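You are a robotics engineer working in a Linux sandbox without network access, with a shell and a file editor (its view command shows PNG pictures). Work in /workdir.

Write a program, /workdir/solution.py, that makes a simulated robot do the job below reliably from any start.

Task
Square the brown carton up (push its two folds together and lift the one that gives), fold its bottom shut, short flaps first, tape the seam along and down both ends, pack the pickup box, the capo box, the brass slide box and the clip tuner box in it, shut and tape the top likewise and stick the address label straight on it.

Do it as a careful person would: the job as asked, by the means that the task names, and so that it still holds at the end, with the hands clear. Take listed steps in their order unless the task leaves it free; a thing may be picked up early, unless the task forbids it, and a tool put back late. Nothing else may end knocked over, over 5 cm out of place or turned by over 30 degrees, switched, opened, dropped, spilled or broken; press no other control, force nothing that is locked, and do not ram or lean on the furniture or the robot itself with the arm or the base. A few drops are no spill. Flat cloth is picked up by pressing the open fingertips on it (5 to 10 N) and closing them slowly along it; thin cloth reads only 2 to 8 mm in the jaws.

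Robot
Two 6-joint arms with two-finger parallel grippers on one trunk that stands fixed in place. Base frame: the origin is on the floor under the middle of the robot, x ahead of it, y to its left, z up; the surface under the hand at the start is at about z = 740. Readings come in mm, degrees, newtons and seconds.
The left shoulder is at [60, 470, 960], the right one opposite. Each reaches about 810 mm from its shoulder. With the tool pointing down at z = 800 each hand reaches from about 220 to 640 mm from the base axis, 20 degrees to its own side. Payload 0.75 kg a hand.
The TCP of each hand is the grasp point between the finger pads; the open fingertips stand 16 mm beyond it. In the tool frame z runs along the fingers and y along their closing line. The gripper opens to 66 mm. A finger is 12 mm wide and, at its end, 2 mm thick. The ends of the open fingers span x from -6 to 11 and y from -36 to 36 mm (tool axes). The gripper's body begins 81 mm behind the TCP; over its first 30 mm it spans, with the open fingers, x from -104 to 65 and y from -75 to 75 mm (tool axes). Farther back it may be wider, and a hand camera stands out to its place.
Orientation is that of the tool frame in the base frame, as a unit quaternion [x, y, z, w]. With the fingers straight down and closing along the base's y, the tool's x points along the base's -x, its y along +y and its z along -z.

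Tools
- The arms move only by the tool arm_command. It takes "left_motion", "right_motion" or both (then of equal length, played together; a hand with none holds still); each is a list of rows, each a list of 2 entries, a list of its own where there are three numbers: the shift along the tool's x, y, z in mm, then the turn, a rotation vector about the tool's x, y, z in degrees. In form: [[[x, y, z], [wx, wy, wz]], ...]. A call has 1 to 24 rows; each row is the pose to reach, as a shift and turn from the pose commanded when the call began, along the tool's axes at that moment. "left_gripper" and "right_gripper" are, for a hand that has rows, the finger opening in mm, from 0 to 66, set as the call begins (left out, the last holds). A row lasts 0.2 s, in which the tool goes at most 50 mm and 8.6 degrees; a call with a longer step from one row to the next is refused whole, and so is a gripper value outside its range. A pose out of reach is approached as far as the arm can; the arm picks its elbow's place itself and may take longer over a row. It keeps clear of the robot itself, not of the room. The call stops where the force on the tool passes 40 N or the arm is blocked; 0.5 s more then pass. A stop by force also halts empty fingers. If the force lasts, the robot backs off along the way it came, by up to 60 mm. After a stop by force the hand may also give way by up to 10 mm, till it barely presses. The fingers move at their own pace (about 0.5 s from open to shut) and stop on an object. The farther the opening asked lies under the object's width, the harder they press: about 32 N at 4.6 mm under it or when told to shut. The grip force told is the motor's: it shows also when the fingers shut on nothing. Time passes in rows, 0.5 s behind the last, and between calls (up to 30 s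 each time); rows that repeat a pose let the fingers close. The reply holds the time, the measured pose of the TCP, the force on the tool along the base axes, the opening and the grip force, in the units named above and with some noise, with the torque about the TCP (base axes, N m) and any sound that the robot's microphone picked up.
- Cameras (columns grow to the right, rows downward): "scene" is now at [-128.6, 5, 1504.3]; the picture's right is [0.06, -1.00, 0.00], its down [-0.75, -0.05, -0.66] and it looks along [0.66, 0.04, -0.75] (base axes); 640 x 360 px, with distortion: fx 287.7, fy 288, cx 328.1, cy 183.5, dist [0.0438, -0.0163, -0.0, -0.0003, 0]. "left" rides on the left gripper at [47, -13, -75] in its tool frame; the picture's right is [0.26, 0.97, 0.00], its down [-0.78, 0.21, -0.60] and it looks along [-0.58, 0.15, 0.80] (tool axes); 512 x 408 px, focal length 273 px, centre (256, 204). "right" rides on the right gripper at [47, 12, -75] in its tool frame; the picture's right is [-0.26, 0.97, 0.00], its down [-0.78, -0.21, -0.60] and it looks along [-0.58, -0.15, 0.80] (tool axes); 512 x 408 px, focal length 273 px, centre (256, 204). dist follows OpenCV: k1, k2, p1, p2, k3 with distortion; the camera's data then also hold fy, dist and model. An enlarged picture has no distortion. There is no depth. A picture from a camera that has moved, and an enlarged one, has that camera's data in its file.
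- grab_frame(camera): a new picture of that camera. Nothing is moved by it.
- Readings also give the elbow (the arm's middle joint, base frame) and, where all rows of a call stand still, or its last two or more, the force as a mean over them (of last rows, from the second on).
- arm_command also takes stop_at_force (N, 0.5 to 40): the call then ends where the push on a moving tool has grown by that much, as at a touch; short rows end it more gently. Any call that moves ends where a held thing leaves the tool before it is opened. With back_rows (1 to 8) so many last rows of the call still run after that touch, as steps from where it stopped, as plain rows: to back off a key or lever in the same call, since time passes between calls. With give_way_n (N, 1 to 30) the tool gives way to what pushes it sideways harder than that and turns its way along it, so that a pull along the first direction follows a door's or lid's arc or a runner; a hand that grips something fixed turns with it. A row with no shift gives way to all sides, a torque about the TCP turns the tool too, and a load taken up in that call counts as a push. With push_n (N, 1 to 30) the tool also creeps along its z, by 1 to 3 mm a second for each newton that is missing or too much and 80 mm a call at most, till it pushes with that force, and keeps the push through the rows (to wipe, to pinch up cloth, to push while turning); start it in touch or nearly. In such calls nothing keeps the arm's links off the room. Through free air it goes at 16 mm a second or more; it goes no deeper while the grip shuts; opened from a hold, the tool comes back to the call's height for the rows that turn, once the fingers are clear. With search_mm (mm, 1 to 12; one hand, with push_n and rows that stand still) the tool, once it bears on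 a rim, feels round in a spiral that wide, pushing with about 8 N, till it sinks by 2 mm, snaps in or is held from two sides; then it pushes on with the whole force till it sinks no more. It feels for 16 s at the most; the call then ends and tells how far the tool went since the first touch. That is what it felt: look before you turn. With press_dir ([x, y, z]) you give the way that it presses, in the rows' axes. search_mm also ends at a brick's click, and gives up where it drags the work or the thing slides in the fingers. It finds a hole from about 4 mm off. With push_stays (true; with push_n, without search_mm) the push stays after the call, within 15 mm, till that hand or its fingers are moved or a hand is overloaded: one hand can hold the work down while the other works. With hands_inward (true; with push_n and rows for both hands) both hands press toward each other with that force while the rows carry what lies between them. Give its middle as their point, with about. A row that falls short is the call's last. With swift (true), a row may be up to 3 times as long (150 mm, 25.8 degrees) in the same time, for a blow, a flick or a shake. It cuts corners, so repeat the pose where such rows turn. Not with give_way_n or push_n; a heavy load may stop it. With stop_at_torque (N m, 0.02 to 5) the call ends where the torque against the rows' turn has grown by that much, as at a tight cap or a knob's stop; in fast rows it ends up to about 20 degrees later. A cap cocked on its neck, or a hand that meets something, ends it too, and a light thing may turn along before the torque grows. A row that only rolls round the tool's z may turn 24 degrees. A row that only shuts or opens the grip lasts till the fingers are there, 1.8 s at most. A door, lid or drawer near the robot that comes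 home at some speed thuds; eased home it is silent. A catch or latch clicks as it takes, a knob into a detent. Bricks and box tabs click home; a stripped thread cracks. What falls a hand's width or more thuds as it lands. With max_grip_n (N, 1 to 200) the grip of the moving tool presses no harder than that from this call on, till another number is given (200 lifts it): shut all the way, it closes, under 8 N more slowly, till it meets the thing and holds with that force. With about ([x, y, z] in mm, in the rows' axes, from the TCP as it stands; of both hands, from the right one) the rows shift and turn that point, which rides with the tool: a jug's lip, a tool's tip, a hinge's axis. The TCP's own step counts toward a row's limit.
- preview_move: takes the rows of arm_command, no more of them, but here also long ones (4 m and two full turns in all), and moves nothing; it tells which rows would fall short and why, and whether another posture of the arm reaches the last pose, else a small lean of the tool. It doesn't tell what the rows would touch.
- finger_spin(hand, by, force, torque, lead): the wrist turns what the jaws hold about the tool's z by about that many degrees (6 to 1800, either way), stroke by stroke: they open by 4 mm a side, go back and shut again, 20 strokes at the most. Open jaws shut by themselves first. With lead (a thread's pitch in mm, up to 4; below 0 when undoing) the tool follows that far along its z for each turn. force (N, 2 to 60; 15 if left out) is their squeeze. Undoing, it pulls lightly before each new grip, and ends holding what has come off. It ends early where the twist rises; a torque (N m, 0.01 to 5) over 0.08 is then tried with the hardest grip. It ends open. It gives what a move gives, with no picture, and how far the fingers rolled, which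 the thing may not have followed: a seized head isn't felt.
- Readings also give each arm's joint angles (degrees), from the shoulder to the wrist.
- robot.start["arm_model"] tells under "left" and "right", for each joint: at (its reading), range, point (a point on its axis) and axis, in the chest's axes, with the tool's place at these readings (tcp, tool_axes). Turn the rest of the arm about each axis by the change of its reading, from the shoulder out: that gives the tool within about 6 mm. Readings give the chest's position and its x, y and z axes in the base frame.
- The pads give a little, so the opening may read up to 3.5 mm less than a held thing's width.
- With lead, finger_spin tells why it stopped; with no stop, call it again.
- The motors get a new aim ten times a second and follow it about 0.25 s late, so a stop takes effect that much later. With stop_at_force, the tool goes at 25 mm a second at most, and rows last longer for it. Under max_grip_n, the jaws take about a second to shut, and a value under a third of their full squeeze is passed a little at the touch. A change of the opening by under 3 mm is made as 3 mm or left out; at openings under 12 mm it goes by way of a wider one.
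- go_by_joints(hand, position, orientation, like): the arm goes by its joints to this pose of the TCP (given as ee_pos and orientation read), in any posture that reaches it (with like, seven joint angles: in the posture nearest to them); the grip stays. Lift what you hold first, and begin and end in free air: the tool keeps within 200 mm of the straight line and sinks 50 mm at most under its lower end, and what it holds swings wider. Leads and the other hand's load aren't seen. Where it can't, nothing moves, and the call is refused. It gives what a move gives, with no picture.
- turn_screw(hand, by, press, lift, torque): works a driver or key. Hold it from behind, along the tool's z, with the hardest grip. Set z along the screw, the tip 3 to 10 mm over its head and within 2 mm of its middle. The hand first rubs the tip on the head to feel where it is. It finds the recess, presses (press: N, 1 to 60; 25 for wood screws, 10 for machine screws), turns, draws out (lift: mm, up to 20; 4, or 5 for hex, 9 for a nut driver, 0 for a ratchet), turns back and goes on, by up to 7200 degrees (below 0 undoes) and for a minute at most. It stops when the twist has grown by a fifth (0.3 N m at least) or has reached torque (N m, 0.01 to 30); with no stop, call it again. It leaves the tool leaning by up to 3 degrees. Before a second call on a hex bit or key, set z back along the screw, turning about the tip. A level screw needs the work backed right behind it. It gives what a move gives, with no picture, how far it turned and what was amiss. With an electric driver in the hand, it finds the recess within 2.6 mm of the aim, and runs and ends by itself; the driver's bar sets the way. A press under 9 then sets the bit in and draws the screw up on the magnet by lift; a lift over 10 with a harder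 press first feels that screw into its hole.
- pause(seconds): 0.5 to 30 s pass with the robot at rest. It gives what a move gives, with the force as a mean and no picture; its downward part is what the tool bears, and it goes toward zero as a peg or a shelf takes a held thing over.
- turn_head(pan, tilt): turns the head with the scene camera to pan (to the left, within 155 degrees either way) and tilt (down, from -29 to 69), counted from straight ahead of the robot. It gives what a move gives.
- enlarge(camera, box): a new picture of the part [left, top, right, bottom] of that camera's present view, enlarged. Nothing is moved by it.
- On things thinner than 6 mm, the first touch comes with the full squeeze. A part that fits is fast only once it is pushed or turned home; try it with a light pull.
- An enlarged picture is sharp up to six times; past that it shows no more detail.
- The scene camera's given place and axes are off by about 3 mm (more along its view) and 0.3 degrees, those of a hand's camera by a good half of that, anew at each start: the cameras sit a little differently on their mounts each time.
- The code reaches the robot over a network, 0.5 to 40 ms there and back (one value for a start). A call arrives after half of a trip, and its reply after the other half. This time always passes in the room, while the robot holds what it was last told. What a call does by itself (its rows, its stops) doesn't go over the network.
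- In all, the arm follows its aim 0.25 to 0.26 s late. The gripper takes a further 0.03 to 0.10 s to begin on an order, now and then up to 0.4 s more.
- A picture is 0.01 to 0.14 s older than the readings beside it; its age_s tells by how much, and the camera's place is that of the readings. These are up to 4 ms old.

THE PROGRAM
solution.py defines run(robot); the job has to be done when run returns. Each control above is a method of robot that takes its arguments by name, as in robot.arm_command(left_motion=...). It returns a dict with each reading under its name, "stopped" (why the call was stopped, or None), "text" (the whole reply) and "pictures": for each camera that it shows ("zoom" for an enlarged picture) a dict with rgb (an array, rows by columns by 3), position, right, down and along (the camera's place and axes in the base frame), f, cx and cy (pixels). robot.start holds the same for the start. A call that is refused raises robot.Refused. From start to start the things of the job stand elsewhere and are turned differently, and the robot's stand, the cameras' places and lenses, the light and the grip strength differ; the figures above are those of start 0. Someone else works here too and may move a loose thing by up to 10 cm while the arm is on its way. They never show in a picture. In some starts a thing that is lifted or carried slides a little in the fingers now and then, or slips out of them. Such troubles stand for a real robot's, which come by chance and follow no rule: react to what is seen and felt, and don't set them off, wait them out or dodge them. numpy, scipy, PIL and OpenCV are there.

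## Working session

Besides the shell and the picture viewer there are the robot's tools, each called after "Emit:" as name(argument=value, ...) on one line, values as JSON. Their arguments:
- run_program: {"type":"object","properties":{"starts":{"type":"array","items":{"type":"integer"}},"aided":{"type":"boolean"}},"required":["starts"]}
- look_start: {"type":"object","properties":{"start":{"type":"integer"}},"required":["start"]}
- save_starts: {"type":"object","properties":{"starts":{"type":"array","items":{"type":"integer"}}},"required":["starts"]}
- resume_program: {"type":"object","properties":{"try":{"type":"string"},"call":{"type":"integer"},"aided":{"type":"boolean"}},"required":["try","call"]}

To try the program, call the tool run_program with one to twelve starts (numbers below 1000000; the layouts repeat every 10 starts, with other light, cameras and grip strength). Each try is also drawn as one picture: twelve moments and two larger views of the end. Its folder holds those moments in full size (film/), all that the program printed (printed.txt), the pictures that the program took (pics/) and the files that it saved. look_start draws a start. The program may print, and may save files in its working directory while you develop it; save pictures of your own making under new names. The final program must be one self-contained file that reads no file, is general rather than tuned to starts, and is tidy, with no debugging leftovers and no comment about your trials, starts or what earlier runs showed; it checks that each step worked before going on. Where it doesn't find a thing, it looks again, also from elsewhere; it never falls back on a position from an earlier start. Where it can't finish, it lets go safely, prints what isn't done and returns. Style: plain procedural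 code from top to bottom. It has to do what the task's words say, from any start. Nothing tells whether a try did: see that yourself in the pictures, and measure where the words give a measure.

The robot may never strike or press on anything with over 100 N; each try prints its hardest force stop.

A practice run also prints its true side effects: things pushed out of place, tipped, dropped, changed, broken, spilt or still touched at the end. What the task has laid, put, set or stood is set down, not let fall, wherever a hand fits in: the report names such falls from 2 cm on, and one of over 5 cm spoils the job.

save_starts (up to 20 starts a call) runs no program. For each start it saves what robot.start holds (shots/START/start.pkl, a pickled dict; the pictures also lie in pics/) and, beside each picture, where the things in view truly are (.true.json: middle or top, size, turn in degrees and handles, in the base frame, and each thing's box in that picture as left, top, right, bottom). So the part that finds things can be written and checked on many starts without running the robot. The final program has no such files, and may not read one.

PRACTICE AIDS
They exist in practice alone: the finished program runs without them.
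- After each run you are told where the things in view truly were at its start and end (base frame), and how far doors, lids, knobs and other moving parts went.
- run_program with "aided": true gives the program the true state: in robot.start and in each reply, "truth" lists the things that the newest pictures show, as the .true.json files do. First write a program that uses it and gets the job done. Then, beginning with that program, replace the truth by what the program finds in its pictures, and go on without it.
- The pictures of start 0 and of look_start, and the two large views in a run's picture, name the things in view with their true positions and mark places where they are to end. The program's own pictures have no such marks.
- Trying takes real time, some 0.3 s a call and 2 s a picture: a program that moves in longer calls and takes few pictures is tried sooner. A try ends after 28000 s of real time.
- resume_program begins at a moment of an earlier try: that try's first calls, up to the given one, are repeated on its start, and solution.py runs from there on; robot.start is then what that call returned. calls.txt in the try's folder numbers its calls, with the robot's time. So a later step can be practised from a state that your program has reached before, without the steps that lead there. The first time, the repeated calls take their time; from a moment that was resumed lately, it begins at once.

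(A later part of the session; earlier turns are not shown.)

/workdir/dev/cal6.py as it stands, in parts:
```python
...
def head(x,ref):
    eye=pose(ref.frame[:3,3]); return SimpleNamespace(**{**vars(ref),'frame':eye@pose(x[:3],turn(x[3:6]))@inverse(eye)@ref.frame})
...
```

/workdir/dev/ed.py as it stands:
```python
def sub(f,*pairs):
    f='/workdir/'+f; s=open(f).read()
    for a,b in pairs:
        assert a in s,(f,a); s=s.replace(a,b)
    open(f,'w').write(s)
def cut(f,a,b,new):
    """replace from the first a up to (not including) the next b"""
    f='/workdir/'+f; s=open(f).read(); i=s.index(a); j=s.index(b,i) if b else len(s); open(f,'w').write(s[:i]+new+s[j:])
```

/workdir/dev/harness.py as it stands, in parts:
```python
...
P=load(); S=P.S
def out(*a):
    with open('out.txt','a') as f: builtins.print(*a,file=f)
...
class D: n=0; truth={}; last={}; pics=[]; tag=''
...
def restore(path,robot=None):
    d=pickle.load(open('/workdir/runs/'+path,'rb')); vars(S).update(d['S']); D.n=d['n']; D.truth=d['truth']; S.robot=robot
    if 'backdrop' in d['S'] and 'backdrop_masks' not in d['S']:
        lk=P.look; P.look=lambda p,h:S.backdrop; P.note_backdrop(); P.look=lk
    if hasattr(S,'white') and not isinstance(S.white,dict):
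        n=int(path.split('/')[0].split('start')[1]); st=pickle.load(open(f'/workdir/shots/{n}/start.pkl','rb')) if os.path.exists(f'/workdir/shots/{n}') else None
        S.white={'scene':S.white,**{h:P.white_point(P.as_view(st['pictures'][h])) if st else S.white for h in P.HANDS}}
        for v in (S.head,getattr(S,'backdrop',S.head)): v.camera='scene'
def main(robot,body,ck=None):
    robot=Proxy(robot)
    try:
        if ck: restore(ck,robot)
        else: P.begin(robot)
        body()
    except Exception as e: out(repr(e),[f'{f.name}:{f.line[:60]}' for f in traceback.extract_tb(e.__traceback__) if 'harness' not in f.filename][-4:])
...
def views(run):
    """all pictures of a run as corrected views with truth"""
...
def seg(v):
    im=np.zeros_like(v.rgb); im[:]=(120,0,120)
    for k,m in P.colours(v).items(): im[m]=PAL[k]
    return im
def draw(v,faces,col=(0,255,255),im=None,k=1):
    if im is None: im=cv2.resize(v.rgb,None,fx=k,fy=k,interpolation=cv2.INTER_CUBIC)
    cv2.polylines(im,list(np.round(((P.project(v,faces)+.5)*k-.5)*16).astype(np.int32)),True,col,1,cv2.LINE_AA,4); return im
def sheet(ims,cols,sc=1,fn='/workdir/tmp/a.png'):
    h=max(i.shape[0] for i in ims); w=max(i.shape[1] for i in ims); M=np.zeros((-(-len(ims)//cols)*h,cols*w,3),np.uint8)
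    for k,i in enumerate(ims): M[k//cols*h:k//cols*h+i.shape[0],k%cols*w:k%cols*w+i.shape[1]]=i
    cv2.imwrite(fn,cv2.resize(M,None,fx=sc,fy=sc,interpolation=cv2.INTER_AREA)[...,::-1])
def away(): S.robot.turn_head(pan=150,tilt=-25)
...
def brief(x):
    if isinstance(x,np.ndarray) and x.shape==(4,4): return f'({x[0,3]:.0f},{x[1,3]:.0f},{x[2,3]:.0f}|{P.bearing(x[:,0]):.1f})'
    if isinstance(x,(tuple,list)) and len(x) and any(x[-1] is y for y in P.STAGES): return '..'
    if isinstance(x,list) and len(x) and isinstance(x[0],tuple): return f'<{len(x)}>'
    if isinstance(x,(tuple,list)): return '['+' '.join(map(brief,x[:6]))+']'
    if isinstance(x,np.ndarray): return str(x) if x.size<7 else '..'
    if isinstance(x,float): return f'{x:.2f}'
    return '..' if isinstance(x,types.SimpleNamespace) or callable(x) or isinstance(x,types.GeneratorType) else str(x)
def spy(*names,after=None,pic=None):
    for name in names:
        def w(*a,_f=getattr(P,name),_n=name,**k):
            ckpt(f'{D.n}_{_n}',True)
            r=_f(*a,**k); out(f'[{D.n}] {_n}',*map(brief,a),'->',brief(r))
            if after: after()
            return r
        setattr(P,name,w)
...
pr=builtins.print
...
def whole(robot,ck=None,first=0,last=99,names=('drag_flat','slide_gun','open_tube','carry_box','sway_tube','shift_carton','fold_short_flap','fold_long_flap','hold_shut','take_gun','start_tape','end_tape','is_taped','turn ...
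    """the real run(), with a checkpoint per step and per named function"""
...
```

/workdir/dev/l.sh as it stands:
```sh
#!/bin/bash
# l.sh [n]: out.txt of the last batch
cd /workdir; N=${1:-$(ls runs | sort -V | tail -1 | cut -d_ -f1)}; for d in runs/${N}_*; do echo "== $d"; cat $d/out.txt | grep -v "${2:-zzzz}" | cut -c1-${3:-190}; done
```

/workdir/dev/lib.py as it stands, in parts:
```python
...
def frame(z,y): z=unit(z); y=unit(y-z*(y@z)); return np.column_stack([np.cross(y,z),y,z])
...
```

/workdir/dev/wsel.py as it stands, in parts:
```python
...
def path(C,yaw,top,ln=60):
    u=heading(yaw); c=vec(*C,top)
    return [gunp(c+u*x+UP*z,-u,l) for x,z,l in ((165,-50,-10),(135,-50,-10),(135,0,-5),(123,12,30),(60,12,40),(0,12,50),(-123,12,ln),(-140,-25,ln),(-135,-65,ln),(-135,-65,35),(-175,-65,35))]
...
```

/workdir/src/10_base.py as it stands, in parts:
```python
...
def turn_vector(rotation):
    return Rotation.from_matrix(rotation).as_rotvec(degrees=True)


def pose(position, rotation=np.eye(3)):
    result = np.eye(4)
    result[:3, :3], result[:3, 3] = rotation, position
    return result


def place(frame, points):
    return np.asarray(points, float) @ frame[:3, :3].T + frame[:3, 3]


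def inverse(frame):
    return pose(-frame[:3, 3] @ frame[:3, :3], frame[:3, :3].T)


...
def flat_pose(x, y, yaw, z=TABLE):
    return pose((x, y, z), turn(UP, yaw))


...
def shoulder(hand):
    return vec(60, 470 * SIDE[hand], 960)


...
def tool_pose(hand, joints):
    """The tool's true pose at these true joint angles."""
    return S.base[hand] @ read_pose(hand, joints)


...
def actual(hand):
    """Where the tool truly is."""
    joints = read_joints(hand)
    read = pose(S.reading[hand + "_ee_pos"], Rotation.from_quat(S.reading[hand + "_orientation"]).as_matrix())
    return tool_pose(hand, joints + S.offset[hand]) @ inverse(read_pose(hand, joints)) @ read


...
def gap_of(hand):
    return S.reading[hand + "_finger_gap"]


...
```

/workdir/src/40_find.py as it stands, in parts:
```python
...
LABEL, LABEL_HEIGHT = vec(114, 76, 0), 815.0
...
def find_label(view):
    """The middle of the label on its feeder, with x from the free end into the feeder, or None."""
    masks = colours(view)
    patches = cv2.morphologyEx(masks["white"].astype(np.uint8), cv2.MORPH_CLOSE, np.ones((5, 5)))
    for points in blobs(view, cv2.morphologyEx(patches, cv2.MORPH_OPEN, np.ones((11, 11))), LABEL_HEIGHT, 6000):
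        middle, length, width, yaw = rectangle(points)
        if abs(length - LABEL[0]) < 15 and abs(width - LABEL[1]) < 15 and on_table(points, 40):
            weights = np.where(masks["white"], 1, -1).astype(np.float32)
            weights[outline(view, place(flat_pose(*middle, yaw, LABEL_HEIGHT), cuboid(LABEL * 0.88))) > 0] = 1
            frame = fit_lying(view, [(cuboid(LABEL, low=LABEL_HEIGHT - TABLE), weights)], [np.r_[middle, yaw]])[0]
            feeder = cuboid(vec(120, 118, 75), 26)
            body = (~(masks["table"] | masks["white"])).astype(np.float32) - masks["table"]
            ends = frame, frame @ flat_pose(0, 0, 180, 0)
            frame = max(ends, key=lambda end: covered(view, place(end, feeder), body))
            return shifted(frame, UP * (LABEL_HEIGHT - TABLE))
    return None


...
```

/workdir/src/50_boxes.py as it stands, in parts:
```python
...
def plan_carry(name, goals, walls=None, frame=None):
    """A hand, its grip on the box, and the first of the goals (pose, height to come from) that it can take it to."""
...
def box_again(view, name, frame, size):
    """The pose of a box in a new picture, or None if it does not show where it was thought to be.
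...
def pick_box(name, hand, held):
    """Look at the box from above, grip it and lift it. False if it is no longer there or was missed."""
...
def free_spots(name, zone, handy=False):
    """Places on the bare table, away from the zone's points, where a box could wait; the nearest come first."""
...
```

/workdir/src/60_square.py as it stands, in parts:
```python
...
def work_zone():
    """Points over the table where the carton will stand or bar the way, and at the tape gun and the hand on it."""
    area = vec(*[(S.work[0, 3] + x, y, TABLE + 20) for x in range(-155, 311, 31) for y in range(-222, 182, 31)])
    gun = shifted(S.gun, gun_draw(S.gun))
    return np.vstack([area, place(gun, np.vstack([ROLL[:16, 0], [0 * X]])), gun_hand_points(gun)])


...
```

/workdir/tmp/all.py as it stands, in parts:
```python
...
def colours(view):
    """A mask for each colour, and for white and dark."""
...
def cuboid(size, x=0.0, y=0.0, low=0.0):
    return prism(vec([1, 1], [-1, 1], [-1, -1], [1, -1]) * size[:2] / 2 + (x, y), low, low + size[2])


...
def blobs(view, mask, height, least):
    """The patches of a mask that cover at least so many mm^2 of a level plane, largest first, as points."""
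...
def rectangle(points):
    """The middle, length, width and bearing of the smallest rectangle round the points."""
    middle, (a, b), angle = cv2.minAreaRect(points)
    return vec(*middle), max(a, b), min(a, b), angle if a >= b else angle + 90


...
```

View /workdir/tmp/a.png

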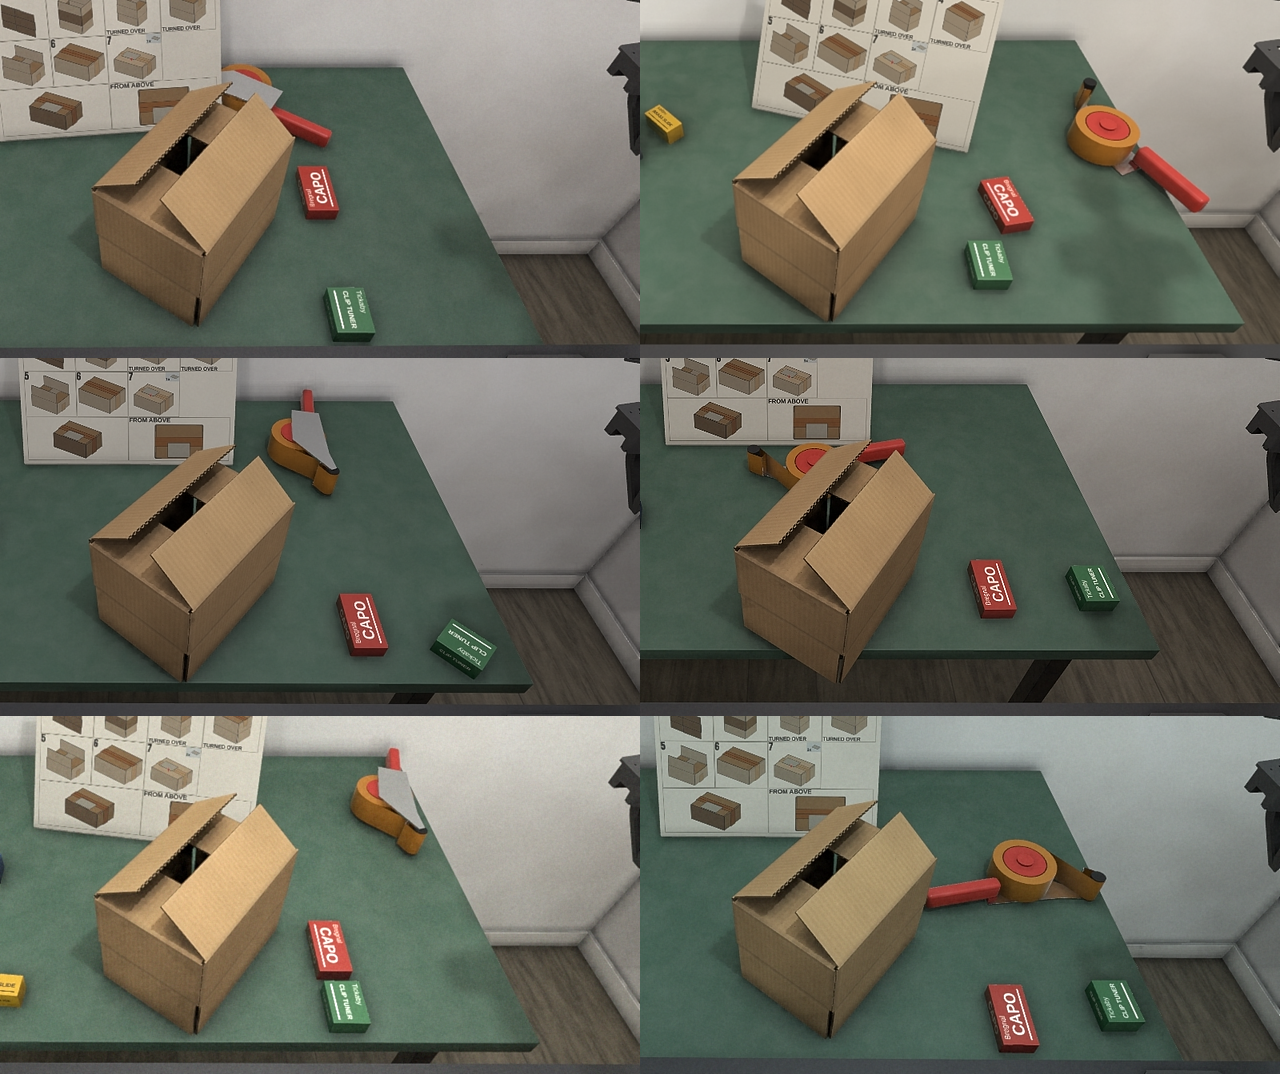

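```bash
cd /workdir && sed -n 40,110p src/60_square.py; sed -n 78,110p runs/112_start200/calls.txt | cut -c1-150
```

```text
def flat_zone(fold):
    """Points that the flat carton takes up, and the hands as they come to its folds."""
    fingers = [place(at_folds(fold, 2, off=X * out)[hand][0], hand_points(gap))
               for hand, gap in zip(HANDS, (0, 40)) for out in (0, 12)]
    return np.vstack(fingers + [place(fold, list(product(np.linspace(0, 410, 11), np.linspace(-135, 135, 7), [8])))])


def work_zone():
    """Points over the table where the carton will stand or bar the way, and at the tape gun and the hand on it."""
    area = vec(*[(S.work[0, 3] + x, y, TABLE + 20) for x in range(-155, 311, 31) for y in range(-222, 182, 31)])
    gun = shifted(S.gun, gun_draw(S.gun))
    return np.vstack([area, place(gun, np.vstack([ROLL[:16, 0], [0 * X]])), gun_hand_points(gun)])


def place_to_open(fold):
    """Where the flat carton can be opened well: where it is, or else as near to that as can be."""
    fixed = [S.blocks[name] for name in ("feeder", "leaflet", "stand", *GUN_PARTS)]

    def merit(spot):
        x, y, _ = place(spot, X * 205)
        off_middle = max(abs(x - S.work[0, 3] - 15) - 80, abs(y - 10) - 70, 0)
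        askew = max(abs(bearing(spot[:, 0]) + 90) - 12, 0)
        return min(clearance(flat_zone(spot), fixed), 5 if spot is fold else 12) - off_middle - askew

    if merit(fold) >= 5:
        return fold
    spots = [flat_pose(S.work[0, 3] + x, y, yaw) @ pose(-X * 205)
             for x, y, yaw in product(range(-45, 76, 15), range(-30, 61, 15), (-82, -90, -98))]
    best = max(spots, key=lambda spot: merit(spot) - apart(spot, fold) / 40 - turned(spot, fold) / 20)
    return best if merit(best) > merit(fold) + 4 else fold


def on_flat(fold, angle, height=0.0, force=0.0):
    """Both hands' open fingertips on the nearly flat carton, well apart."""
    slope, yaw = vec(cos(angle), 0, sin(angle)), bearing(fold[:, 0]) + 90
    return {hand: (tip_at(place(fold, spot + UP * (6 + height)), pointing(yaw - SIDE[hand] * 25, 5)), -UP * force)
            for hand, spot in zip(HANDS, (slope * 60, slope * WIDTH + X * 140))}


def drag_flat(seen, angle, goal):
    """Press on the flat carton, on its near side if it lies far off, and slide it to the goal."""
    nearer = pose(-Y * np.clip(place(seen, X * 310)[0] - 470, 0, 100))
    fold, goal = seen @ nearer, goal @ nearer
    for hand in HANDS:
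        travel(hand, on_flat(fold, angle, 60)[hand][0], 60)
    if apart(see_tube()[0], seen) < 14:
        pressed = [on_flat(fold, a, force=5) for a in (angle, angle / 2, 2)]
        move_both([on_flat(fold, angle, 10)] + pressed, step=8, hold=1)
        move_both([on_flat(between(fold, goal, share), 2, force=5) for share in (0.25, 0.5, 0.75, 1)], step=10, swing=2)
        move_both([on_flat(goal, angle, height) for height in (5, 60)], step=12)


def leave_folds(fold, angle, lifted):
    """Let the lifted fold down again and take the hands off."""
    if not S.adrift:
        move_both([at_folds(fold, a, 4) for a in np.linspace(lifted, angle, 5)], step=10)
    move_both([{hand: tip_at(fingertips(hand) + UP * z - fold[:3, 0] * SIDE[hand] * 14, aim(hand)[:3, :3])
                for hand in HANDS} for z in (1, 90)], step=12)


def opened_to(angle):
    """The lying tube, if it is seen to be opened about so far."""
    found = find_tube(look(vec(430, 20, TABLE + 60), 520))
    return found[:2] if found is not None and abs(found[1] - angle) < 15 else None


def open_tube(seen, angle, squeeze, height):
    """Push the folds together, lift the one that gives and bring the tube to where it will be stood up.

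    The flat carton only gives when it is pushed at the height of its crease, so that is felt from the table.
78 141.6 s enlarge
79 141.9 s enlarge
80 147.3 s arm_command
81 149.5 s arm_command
82 150.2 s arm_command
83 150.2 s grab_frame
84 151.3 s arm_command
85 151.3 s grab_frame
86 152.6 s arm_command
87 155.0 s arm_command
88 156.3 s arm_command
89 161.6 s arm_command
90 163.8 s arm_command
91 164.5 s arm_command
92 164.5 s enlarge
93 164.5 s enlarge
94 164.8 s enlarge
95 167.6 s arm_command
96 168.3 s arm_command
97 168.3 s grab_frame
98 169.3 s arm_command
99 169.3 s grab_frame
100 170.7 s arm_command
101 173.0 s arm_command
102 174.3 s arm_command
103 176.8 s arm_command
104 177.6 s arm_command
105 177.6 s enlarge
106 177.6 s enlarge
107 177.9 s enlarge
108 183.3 s arm_command
109 185.6 s arm_command
110 186.3 s arm_command
```

```bash
cd /workdir && cat > tmp/v.py <<'EOF'
import sys; sys.path.insert(0,'/workdir/dev')
from harness import *
V=views('112_start200'); pr([(v.n,v.kind) for v in V if 76<v.n<110])
ims=[v.rgb for v in V if 76<v.n<95 and v.kind=='left'][:2]
ims.append([v for v in V if v.n>70][1].rgb)
V=views('112_start204'); ims.append([v for v in V if v.n>71][1].rgb); ims.append(seg([v for v in V if v.n>71][1]))
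V=views('112_start209'); ims.append([v for v in V if v.n<150][-1].rgb)
sheet(ims,2)
EOF
python tmp/v.py
```

```text
[(78, 'zoom'), (79, 'zoom'), (83, 'left'), (85, 'left'), (92, 'zoom'), (93, 'zoom'), (94, 'zoom'), (97, 'left'), (99, 'left'), (105, 'zoom'), (106, 'zoom'), (107, 'zoom')]Traceback (most recent call last):
  File "/workdir/tmp/v.py", line 6, in <module>
    V=views('112_start204'); ims.append([v for v in V if v.n>71][1].rgb); ims.append(seg([v for v in V if v.n>71][1]))
                                                                                     ~~~^^^^^^^^^^^^^^^^^^^^^^^^^^^^^
  File "/workdir/dev/harness.py", line 95, in seg
    for k,m in P.colours(v).items(): im[m]=PAL[k]
               ~~~~~~~~~^^^
  File "/tmp/prog_15014.py", line 639, in colours
    ratios = colour_ratios(view) - S.white[view.camera]
                                   ^^^^^^^
AttributeError: 'types.SimpleNamespace' object has no attribute 'white'
```

View /workdir/tmp/a.png

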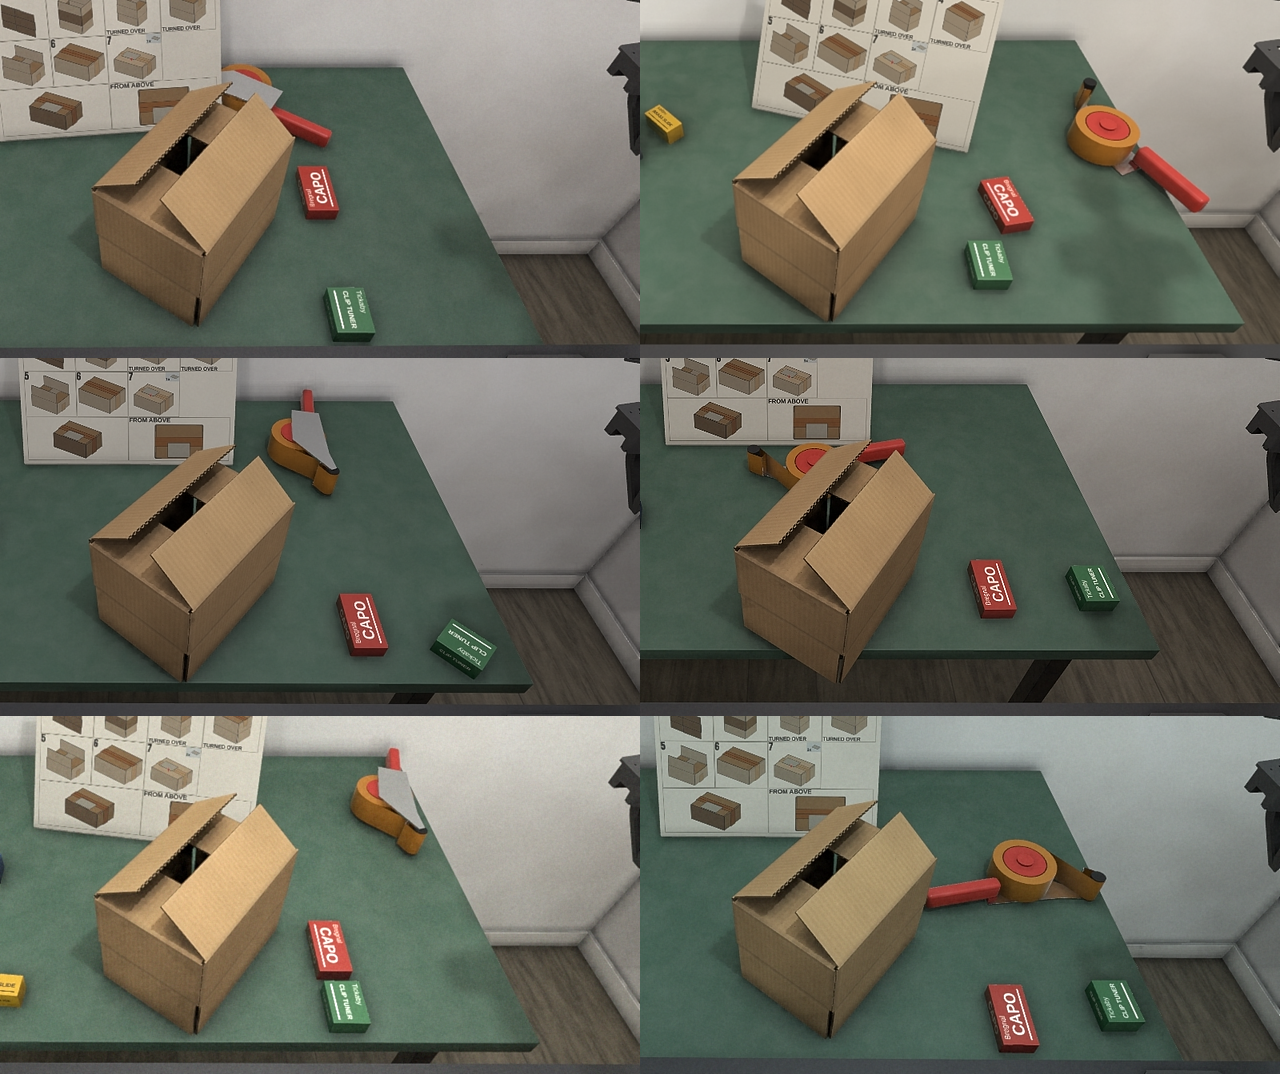

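```bash
cd /workdir && cat > tmp/v.py <<'EOF'
import sys; sys.path.insert(0,'/workdir/dev')
from harness import *
V=views('112_start200')
ims=[v.rgb for v in V if 76<v.n<95 and v.kind=='left'][:2]
ims.append([v for v in V if v.n>71][1].rgb)
restore('112_start204/ck_71_step2.pkl')
V=views('112_start204'); ims.append([v for v in V if v.n>71][1].rgb); ims.append(seg([v for v in V if v.n>71][1]))
V=views('112_start209'); ims.append([v for v in V if v.n<150 and v.kind=='zoom'][-1].rgb)
sheet(ims,2,.8)
EOF
python tmp/v.py && sed -n 150,203p src/60_square.py
```

```text
    move(right=[on_top_wall("right", fold, angle, force=4) for angle in np.linspace(end, 90, 8)], step=14, hold=1)
    move(right=on_top_wall("right", fold, 90, 50), step=8)


def square_carton():
    pushes = cycle([(14, 2.9), (15, 1.9), (15, 3.9), (16, 2.9)])
    survey()
    for _ in range(12):
        park(*HANDS)
        fold, angle = see_tube()
        if abs(angle - 90) < 5:
            return
        if angle > 70:
            travel("right", on_top_wall("right", fold, angle, 40)[0], 60)
            move(right=[on_top_wall("right", fold, angle, 10), on_top_wall("right", fold, angle, force=5)], step=8)
            sway_tube(fold, angle, 145 if angle < 90 else 35)
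            continue
        angle, goal = 2.5 if angle < 6 else angle, place_to_open(fold)
        if angle < 6:
            clear_zone(np.vstack([flat_zone(between(fold, goal, share)) for share in (0.5, 1)] + [work_zone()]))
        if goal is not fold:
            drag_flat(fold, angle, goal)
            continue
        opened = open_tube(fold, angle, *next(pushes))
        if opened is not None:
            overbend(*opened)
    raise Failed("the carton could not be squared up")


def stand_carton():
    """Take the lying tube by its upper bottom flap and stand it, bottom up, at the work place."""
    for _ in range(3):
        fold, angle = see_tube()
        held = pose((WIDTH * cos(angle) - 45, 24 - TUBE, WIDTH + 4), axes(heading(50), UP))
        lying, standing = fold @ pose((LENGTH / 2, TUBE / 2, 0)), S.work @ pose(-Y * (WIDTH / 2 + 2))
        midway = flat_pose(*place(S.work, 0 * X)[:2], bearing(fold[:, 0])) @ pose(-Y * (WIDTH / 2 + 2))
        way = [lying @ held @ pose(-UP * 65), lying @ held]
        way += [between(lying, midway, sin(tilt)) @ pose(UP * 12, turn(X, -tilt)) @ held for tilt in range(0, 91, 10)]
        way += [between(midway, standing, share) @ pose(UP * 12, turn(X, -90)) @ held for share in (0.33, 0.67, 1)]
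        way += [standing @ pose(-UP, turn(X, -90)) @ held @ pose(-UP * back) for back in (0, 75)]
        way = max(way, [tool @ pose(0, turn(UP, 180)) for tool in way], key=lambda way: path_joints("left", way)[1])
        travel("left", way[0], 60)
        if apart(see_tube()[0], fold) < 12:
            move(left=way[1], step=15)
            grip("left", 0)
            move(left=way[2:-2], step=15, swing=5)
            move(left=way[-2], step=5, hold=1)
            grip("left", 50)
            move(left=way[-1], step=15)
            S.blocks["carton"] = block(S.work, (LENGTH, WIDTH, TUBE))
        park("left")
        if see_standing(BOTTOM_UP, [OPEN]) is not None:
            return
    raise Failed("the carton could not be stood on its top")
```

View /workdir/tmp/a.png

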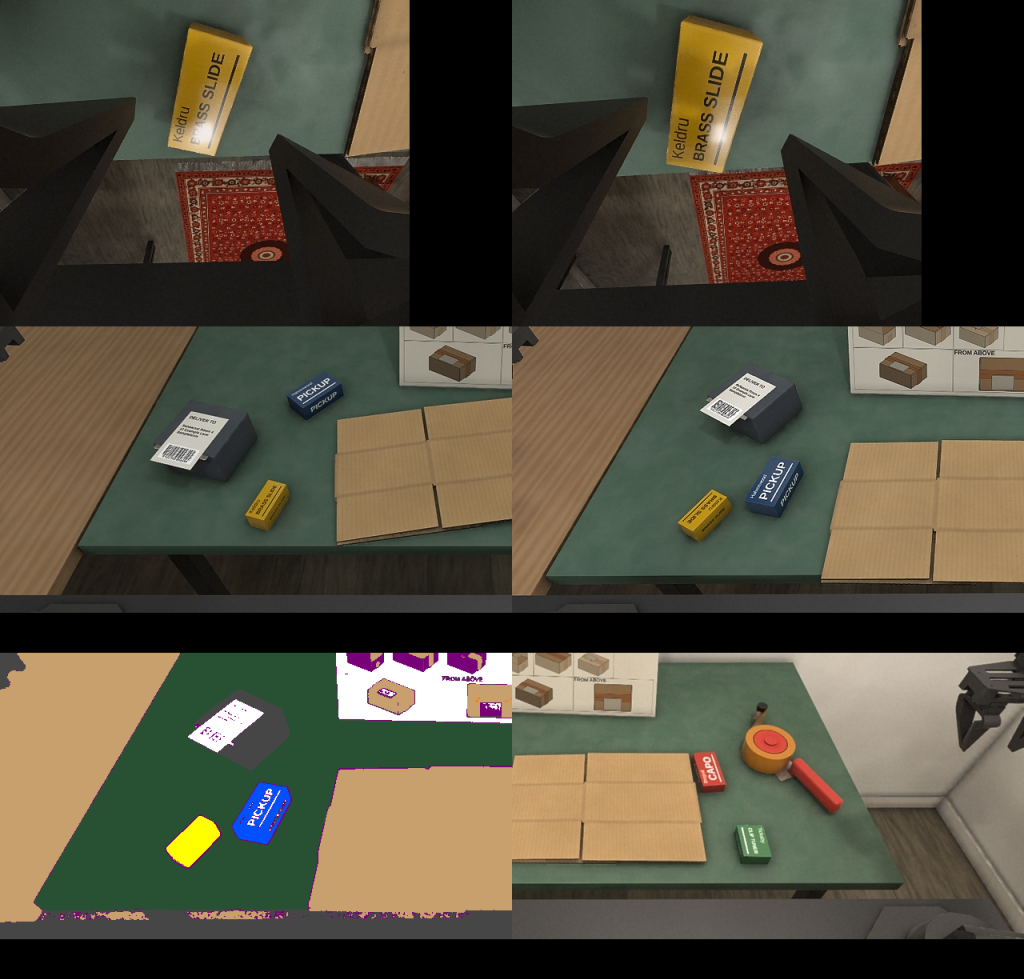

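```bash
cd /workdir && cat > tmp/v.py <<'EOF'
import sys; sys.path.insert(0,'/workdir/dev')
from harness import *
from prog import *
for n in (79,94,107,122):
    restore(f'112_start200/ck_{n}_carry_box.pkl'); pr(n,brief(S.blocks['brass slide'][0]),S.blocks['brass slide'][1],[brief(b) for b in S.blocked])
restore('112_start204/ck_71_step2.pkl')
v=[v for v in views('112_start204') if v.n>71][1]
masks=colours(v)
patches = cv2.morphologyEx(masks["white"].astype(np.uint8), cv2.MORPH_CLOSE, np.ones((5, 5)))
for points in blobs(v, cv2.morphologyEx(patches, cv2.MORPH_OPEN, np.ones((11, 11))), LABEL_HEIGHT, 1000): pr(rectangle(points),cv2.contourArea(points))
sheet([cv2.resize(x[40:150,220:380],None,fx=3,fy=3,interpolation=0) for x in (v.rgb,seg(v),np.dstack([patches*255]*3))],3)
EOF
python tmp/v.py; ls runs/112_start209/*.pkl; ls dev
```

```text
79 (371,303,740|163.4) [72. 34. 34.] []
94 (371,306,740|161.5) [72. 34. 34.] ['(371,303,767|-16.6)']
107 (370,302,740|160.8) [72. 34. 34.] ['(371,303,767|-16.6)', '(371,306,767|161.5)']
122 (373,304,740|164.1) [72. 34. 34.] ['(371,303,767|-16.6)', '(371,306,767|161.5)', '(361,305,767|-19.2)']
(array([664.3,  63.1]), 370.6540832519531, 205.66058349609375, 89.8316879272461) 40305.41703301786
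(array([553.1, 416.2]), 114.64077758789062, 91.41297912597656, 150.02931594848633) 8285.612363711465
runs/112_start209/ck_102_carry_box.pkl
runs/112_start209/ck_125_carry_box.pkl
runs/112_start209/ck_153_dropped.pkl
runs/112_start209/ck_2_step0.pkl
runs/112_start209/ck_70_step1.pkl
runs/112_start209/ck_71_step2.pkl
runs/112_start209/ck_79_carry_box.pkl
runs/112_start209/views.pkl
__pycache__
cal1.py
cal2.py
cal3.py
cal4.py
cal5.py
cal6.py
calsel.py
dry.py
dry1.py
ed.py
evalsee.py
exp_flip.py
exp_hold.py
exp_label.py
exp_open.py
exp_shut.py
exp_standup.py
exp_turn90.py
geo.py
harness.py
kin.py
l.sh
lib.py
m.py
o.sh
p.py
plot.py
reg_box.py
reg_flaps.py
s.sh
sag.py
stiff.py
v.sh
wsel.py
```

View /workdir/tmp/a.png

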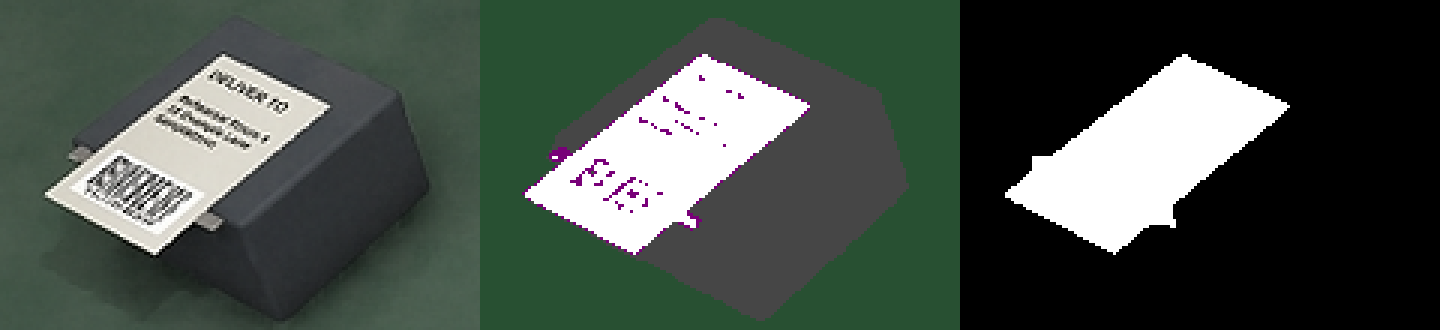

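```bash
cd /workdir && python - <<'EOF'
import sys; sys.path.insert(0,'dev')
from ed import *
sub('src/40_find.py',("abs(width - LABEL[1]) < 15","-15 < width - LABEL[1] < 30"))
EOF
cat > solution.py <<'EOF'
import sys; sys.path.insert(0,'/workdir/dev')
from harness import *
from prog import *
def body():
    plan=plan_carry('brass slide',free_spots('brass slide',work_zone()))
    mv=P.move
    def w(*a,**k):
        r=mv(*a,**k); out(D.n,r,'lag',lag('left'),'gap',gap_of('left'),actual('left')[:3,3],S.reading['left_gripper_force'],S.reading['left_joint angles']); return r
    P.move=w
    spy('box_again')
    pick_box('brass slide',plan[0],plan[1]); away()
def run(robot): main(robot,body,'112_start200/ck_79_carry_box.pkl')
EOF
```

```text
(no output)
```

Emit:
resume_program(try="112_start200", call=79, aided=true)

```text
start 200: the program ran to its end; ended at 159 s after 11 calls; force stops 0; side effects: none; picture: runs/113_start200/film.png
truly, at the start (base frame, mm): brown carton middle [452.0, 88.0, 742.0], turned -81.0 degrees; pickup box middle [623.0, 274.0, 758.0], turned -42.0 degrees; brown carton inside top [408.0, 81.0, 828.0], turned -81.0 degrees; capo box middle [549.0, -303.0, 753.0], turned 35.0 degrees; brass slide box middle [366.0, 305.0, 757.0], turned -17.0 degrees; clip tuner box middle [388.0, -270.0, 755.0], turned 7.0 degrees; address label middle [460.0, 448.0, 815.0], turned -105.0 degrees; brown carton left bottom flap middle [358.0, 109.0, 749.0], turned to 0.0 degrees (shut 90.0, open 0.0); brown carton left wall middle [447.0, 122.0, 749.0], turned to 2.0 degrees (shut 90.0, open 0.0); brown carton front bottom flap middle [359.0, 74.0, 742.0], turned to 0.0 degrees (shut 90.0, open 0.0); brown carton back bottom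 flap middle [385.0, -94.0, 752.0], turned to 0.0 degrees (shut 90.0, open 0.0); brown carton left top flap middle [536.0, 136.0, 749.0], turned to 0.0 degrees (shut 90.0, open 0.0); brown carton front top flap middle [545.0, 102.0, 742.0], turned to 0.0 degrees (shut 90.0, open 0.0); label feeder middle [485.0, 441.0, 777.0], turned -105.0 degrees; brown carton back wall middle [477.0, -80.0, 752.0], turned to 178.0 degrees (shut 90.0, open 0.0); brown carton back top flap middle [570.0, -66.0, 752.0], turned to 0.0 degrees (shut 90.0, open 0.0)
truly, at the end (base frame, mm): brown carton middle [452.0, 88.0, 742.0], turned -81.0 degrees; pickup box middle [623.0, 274.0, 758.0], turned -42.0 degrees; brown carton inside top [408.0, 81.0, 828.0], turned -81.0 degrees; brass slide box middle [367.0, 308.0, 757.0], turned -17.0 degrees; clip tuner box middle [388.0, -270.0, 755.0], turned 7.0 degrees; address label middle [460.0, 448.0, 815.0], turned -105.0 degrees; label feeder middle [485.0, 441.0, 777.0], turned -105.0 degrees; brown carton left bottom flap middle [358.0, 109.0, 749.0], turned to 0.0 degrees (shut 90.0, open 0.0); brown carton left wall middle [447.0, 122.0, 749.0], turned to 2.0 degrees (shut 90.0, open 0.0); brown carton front bottom flap middle [359.0, 74.0, 742.0], turned to 0.0 degrees (shut 90.0, open 0.0); brown carton left top flap middle [536.0, 136.0, 749.0], turned to 0.0 degrees (shut 90.0, open 0.0); brown carton front top flap middle [545.0, 102.0, 742.0], turned to 0.0 degrees (shut 90.0, open 0.0); brown carton back bottom flap middle [385.0, -94.0, 752.0], turned to 0.0 degrees (shut 90.0, open 0.0); brown carton back wall middle [477.0, -80.0, 752.0], turned to 178.0 degrees (shut 90.0, open 0.0); brown carton back top flap middle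 [570.0, -66.0, 752.0], turned to 0.0 degrees (shut 90.0, open 0.0); red tape gun middle [515.0, -443.0, 769.0], turned 5.0 degrees
truly, parts that move: brown carton left bottom flap turns from 90 (shut) to 0 (open) degrees: 0 at the start, 0 to 0 on the way, 0 at the end; brown carton left wall turns from 90 (shut) to 0 (open) degrees: 2 at the start, 2 to 2 on the way, 2 at the end; brown carton front bottom flap turns from 90 (shut) to 0 (open) degrees: 0 at the start, 0 to 0 on the way, 0 at the end; brown carton back bottom flap turns from 90 (shut) to 0 (open) degrees: 0 at the start, 0 to 0 on the way, 0 at the end; brown carton left top flap turns from 90 (shut) to 0 (open) degrees: 0 at the start, 0 to 0 on the way, 0 at the end; brown carton front top flap turns from 90 (shut) to 0 (open) degrees: 0 at the start, 0 to 0 on the way, 0 at the end; brown carton back wall turns from 90 (shut) to 0 (open) degrees: 178 at the start, 178 to 178 on the way, 178 at the end; brown carton back top flap turns from 90 (shut) to 0 (open) degrees: 0 at the start, 0 to 0 on the way, 0 at the end
```

```bash
cd /workdir && dev/l.sh "" zzzz 330
```

```text
== runs/113_start200
83 None lag [-1.  -0.4 -1.4] gap 66.1 [370.3 302.9 825.6] 0.0 [29.0, 15.3, 0.0, 118.9, -2.1, 46.8, -166.8]
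[84] box_again .. brass slide (371,303,740|163.4) [72. 34. 34.] -> (364,298,740|161.9)
85 None lag [0.6 0.3 0. ] gap 66.1 [365.  297.9 800. ] 0.1 [30.1, 18.4, 0.0, 120.7, -1.8, 41.7, -167.4]
[86] box_again .. brass slide (364,298,740|161.9) [72. 34. 34.] -> (363,297,740|162.7)
87 None lag [1.2 0.  6.9] gap 46.5 [363.9 297.  789.9] 1.4 [30.3, 19.8, 0.0, 121.2, -1.9, 39.6, -166.2]
88 None lag [ 1.5 -0.3  7.1] gap 66.1 [364.2 296.7 790.1] 0.1 [30.4, 19.7, 0.0, 121.2, -1.9, 39.5, -166.1]
89 None lag [ 0.5 -0.3 -0.4] gap 66.1 [363.2 296.6 842.6] 0.0 [30.5, 12.5, 0.0, 119.0, -2.1, 49.4, -165.4]
```

```bash
cd /workdir && cat > tmp/v.py <<'EOF'
import sys; sys.path.insert(0,'/workdir/dev')
from harness import *
from prog import *
restore('112_start200/ck_79_carry_box.pkl')
for h in HANDS: pr(h,S.offset[h],S.mount_error[h][:3,3],turn_vector(S.mount_error[h][:3,:3]),(S.base[h]@pose(shoulder(h)))[:3,3]-shoulder(h),turn_vector(S.base[h][:3,:3]))
pr((S.head_error@pose(S.head.frame[:3,3]))[:3,3]-S.head.frame[:3,3],turn_vector(S.head_error[:3,:3]))
V=[v for v in views('112_start200') if v.kind=='left' and 80<v.n<100]; ims=[]
for v in V[:2]:
    f=box_again(v,'brass slide',*S.blocks['brass slide']); size=S.blocks['brass slide'][1]; pr(brief(f))
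    im=draw(v,place(f,cuboid(size))); draw(v,place(flat_pose(366,305,-17),cuboid(size)),(255,0,0),im)
    T=v.frame@inverse(S.mount['left']); T=tool_pose('left',v.joints['left'])
    for s in (1,-1): draw(v,place(T,[[(-6,33*s,16),(11,33*s,16),(11,33*s,6),(-6,33*s,6)]]),(0,255,0),im)
    ims+=[im,seg(v)]
sheet(ims,2)
EOF
python tmp/v.py
```

```text
left [-1.2 -0.2 -0.9  2.1 -0.  -2.5] [-3.1  8.6 -2.2] [1.6 0.4 0. ] [-3.  -2.4 -1.4] [0.3 0.3 0.1]
right [ 0.4 -0.8  0.1 -3.2 -1.5 -1.5] [-2.9 -5.4 -8. ] [-1.2 -0.1 -0. ] [-2.1  7.7 -1.9] [-1.6 -0.   0. ]
[ 4.2 -0.9  0.2] [-0.3 -0.3 -0.1]
(365,298,740|161.3)
(363,297,740|162.7)
```

View /workdir/tmp/a.png

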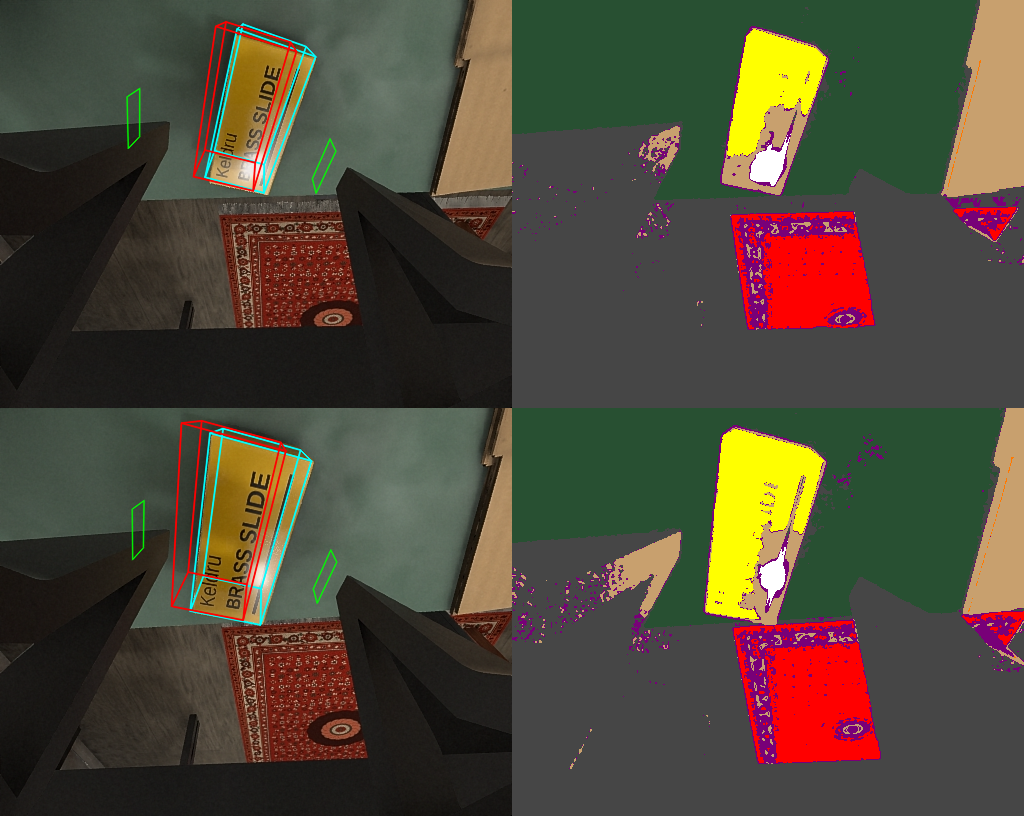

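```bash
cd /workdir && cat > tmp/v.py <<'EOF'
import sys; sys.path.insert(0,'/workdir/dev')
from harness import *
from prog import *
seen=set()
for f in sorted(glob.glob('runs/*/ck_*_step1.pkl'),key=lambda f:-int(f.split('/')[1].split('_')[0])):
    n=f.split('/')[1].split('start')[1]
    if n in seen: continue
    seen.add(n); restore(f[5:]); s=f'{f[5:17]} '
    for h in HANDS: s+=f"| {S.mount_error[h][:3,3]} {np.abs(turn_vector(S.mount_error[h][:3,:3])).max():.1f} b{np.abs((S.base[h]@pose(shoulder(h)))[:3,3]-shoulder(h)).max():.0f} {np.abs(turn_vector(S.base[h][:3,:3])).max():.1f}"
    pr(s,brief(S.leaflet))
EOF
python tmp/v.py
```

```text
112_start206 | [ 1.2  1.3 -2.2] 0.2 b3 0.5| [ 2.5  0.6 -0.3] 0.2 b2 0.3 (656,40,740|-9.1)
112_start209 | [5.9 0.2 0.7] 0.2 b9 0.2| [-2.1  1.1 -0.7] 0.2 b2 0.1 (701,117,740|-2.7)
112_start201 | [ 3.  -1.4 -1.3] 0.1 b4 0.1| [ 0.6 -0.1 -2.2] 0.1 b1 0.4 (609,42,740|2.4)
112_start200 | [-3.1  8.6 -2.2] 1.6 b3 0.3| [-2.9 -5.4 -8. ] 1.2 b8 1.6 (660,-85,740|-3.0)
112_start205 | [ 0.2  0.6 -1.5] 0.1 b2 0.6| [-1.4 -0.1 -0.4] 0.4 b1 0.6 (760,61,740|-0.2)
112_start207 | [ 1.   1.5 -0.9] 0.2 b3 0.4| [-0.6 -1.9 -1.9] 0.3 b6 0.2 (665,58,740|-0.3)
112_start203 | [5.1 0.5 0.3] 0.2 b15 0.2| [-1.6 -1.5  0. ] 0.3 b4 0.2 (709,72,740|0.2)
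112_start204 | [-0.7 -0.1 -3.6] 0.1 b1 0.3| [ 0.8 -0.8 -0.7] 0.1 b2 0.3 (630,47,740|-2.3)
112_start208 | [ 2.1 -0.9 -0.8] 0.2 b2 0.5| [-0.9 -1.4 -2.3] 0.6 b4 0.7 (613,71,740|0.1)
112_start202 | [-2.   2.4  1.9] 0.3 b2 0.1| [ 0.6  0.8 -0.8] 0.1 b5 0.3 (645,-104,740|-16.9)
110_start127 | [2.  2.7 0.3] 0.2 b7 0.4| [-0.8 -0.1 -0.7] 0.0 b3 0.2 (662,64,740|-0.1)
110_start122 | [-0.5 -1.   3.4] 0.1 b2 0.1| [ 1.8  0.2 -0.3] 0.1 b3 0.1 (642,-107,740|-17.0)
110_start123 | [4.  0.3 1.1] 0.4 b10 0.2| [-1.3 -1.1  0.5] 0.1 b4 0.3 (705,72,740|0.6)
110_start132 | [ 0.4 -0.7  0.4] 0.2 b1 0.3| [ 4.3 -0.9 -1.6] 0.1 b2 0.3 (640,-108,740|-17.3)
110_start124 | [-0.3  0.3  0.2] 0.1 b3 0.5| [-1.1  0.8  0.3] 0.2 b2 0.3 (633,44,740|-2.4)
110_start129 | [4.1 0.8 0.1] 0.4 b6 0.2| [-2.5 -0.2  0.6] 0.2 b5 0.1 (698,108,740|-2.5)
110_start126 | [-1.6  1.3  3.5] 0.0 b3 0.4| [-1.  -0.7 -0.8] 0.1 b3 0.3 (662,57,740|-8.8)
110_start128 | [-0.1  0.3 -0.7] 0.1 b2 0.6| [-0.1  1.   0.3] 0.1 b5 0.3 (611,75,740|0.2)
110_start125 | [ 2.7  0.5 -0.5] 0.1 b1 0.6| [0.4 0.  1.3] 0.2 b1 0.6 (762,63,740|-0.3)
110_start138 | [ 0.   0.6 -1. ] 0.1 b6 0.7| [0.1 0.2 2. ] 0.1 b3 0.4 (611,59,740|-0.2)
103_start118 | [-0.1  1.1  1.7] 0.1 b5 0.5| [-1.6 -0.9 -1.4] 0.1 b4 0.5 (611,55,740|0.1)
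103_start119 | [0.5 0.6 0.1] 0.3 b12 0.2| [ 0.2  0.9 -0. ] 0.2 b6 0.2 (699,101,740|-2.7)
103_start112 | [ 0.3 -0.5 -1.4] 0.1 b2 0.1| [ 1.4 -1.1  0.2] 0.1 b1 0.1 (636,-114,740|-16.9)
103_start114 | [ 0.6  1.6 -0.1] 0.0 b2 0.4| [ 0.4 -1.6 -1.5] 0.0 b2 0.4 (631,45,740|-2.3)
103_start115 | [ 4.1 -0.3 -0.6] 0.1 b3 0.7| [-0.5 -0.2 -0.2] 0.1 b2 0.4 (760,64,740|-0.4)
103_start113 | [ 1.6 -2.2  1.2] 0.2 b14 0.1| [-0.4  1.4  1. ] 0.2 b4 0.1 (708,70,740|0.3)
103_start111 | [ 1.1 -1.  -3.1] 0.1 b4 0.6| [-0.6 -2.2 -2.3] 0.1 b2 0.2 (610,38,740|2.1)
100_start104 | [ 2.7 -0.6 -1. ] 0.1 b1 0.5| [-0.1 -0.6  0.1] 0.2 b2 0.4 (631,53,740|-2.3)
100_start109 | [ 4.7 -1.2  0.3] 0.2 b4 0.6| [-1.  -0.7  0. ] 0.1 b4 0.1 (697,99,740|-2.8)
100_start108 | [ 1.  -0.4  0.2] 0.0 b3 0.6| [ 2.  -0.1 -1.8] 0.2 b2 0.6 (612,69,740|-0.1)
100_start100 | [ 0.6 -0.2 -0.8] 0.2 b1 0.2| [3.4 1.7 0.1] 0.1 b2 0.2 (655,-88,740|-2.4)
100_start101 | [ 1.4  0.  -1.2] 0.2 b2 0.5| [-1.3 -0.8 -0.9] 0.0 b2 0.2 (609,47,740|2.2)
100_start102 | [ 0.9 -0.5 -1.5] 0.1 b1 0.1| [-1.7  0.3 -0.9] 0.1 b2 0.1 (638,-119,740|-17.2)
100_start105 | [ 0.5  1.5 -1.1] 0.1 b4 0.6| [ 0.1  0.6 -0.3] 0.1 b2 0.6 (761,65,740|-0.2)
100_start107 | [ 0.4  1.1 -0.8] 0.1 b2 0.5| [-0.9 -1.1 -0.6] 0.1 b3 0.2 (661,59,740|-0.4)
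100_start103 | [4.1 1.2 0.4] 0.3 b8 0.4| [ 0.9 -2.  -0.1] 0.2 b3 0.3 (703,70,740|0.4)
100_start106 | [ 0.2  1.1 -0.3] 0.2 b2 0.4| [-0.4  1.8  0.9] 0.1 b4 0.2 (659,47,740|-8.8)
```

```bash
cd /workdir && cat > solution.py <<'EOF'
import sys; sys.path.insert(0,'/workdir/dev')
from harness import *
def run(robot):
    fe=P.fit_errors
    def w(*a):
        pickle.dump(a,open('cal.pkl','wb')); r=fe(*a); out('misfit',r,[(s[0][0],len(s[3])) for s in a[2]],len(a[3])); return r
    P.fit_errors=w
    whole(robot,last=0,gaze=False)
    away()
EOF
```

```text
(no output)
```

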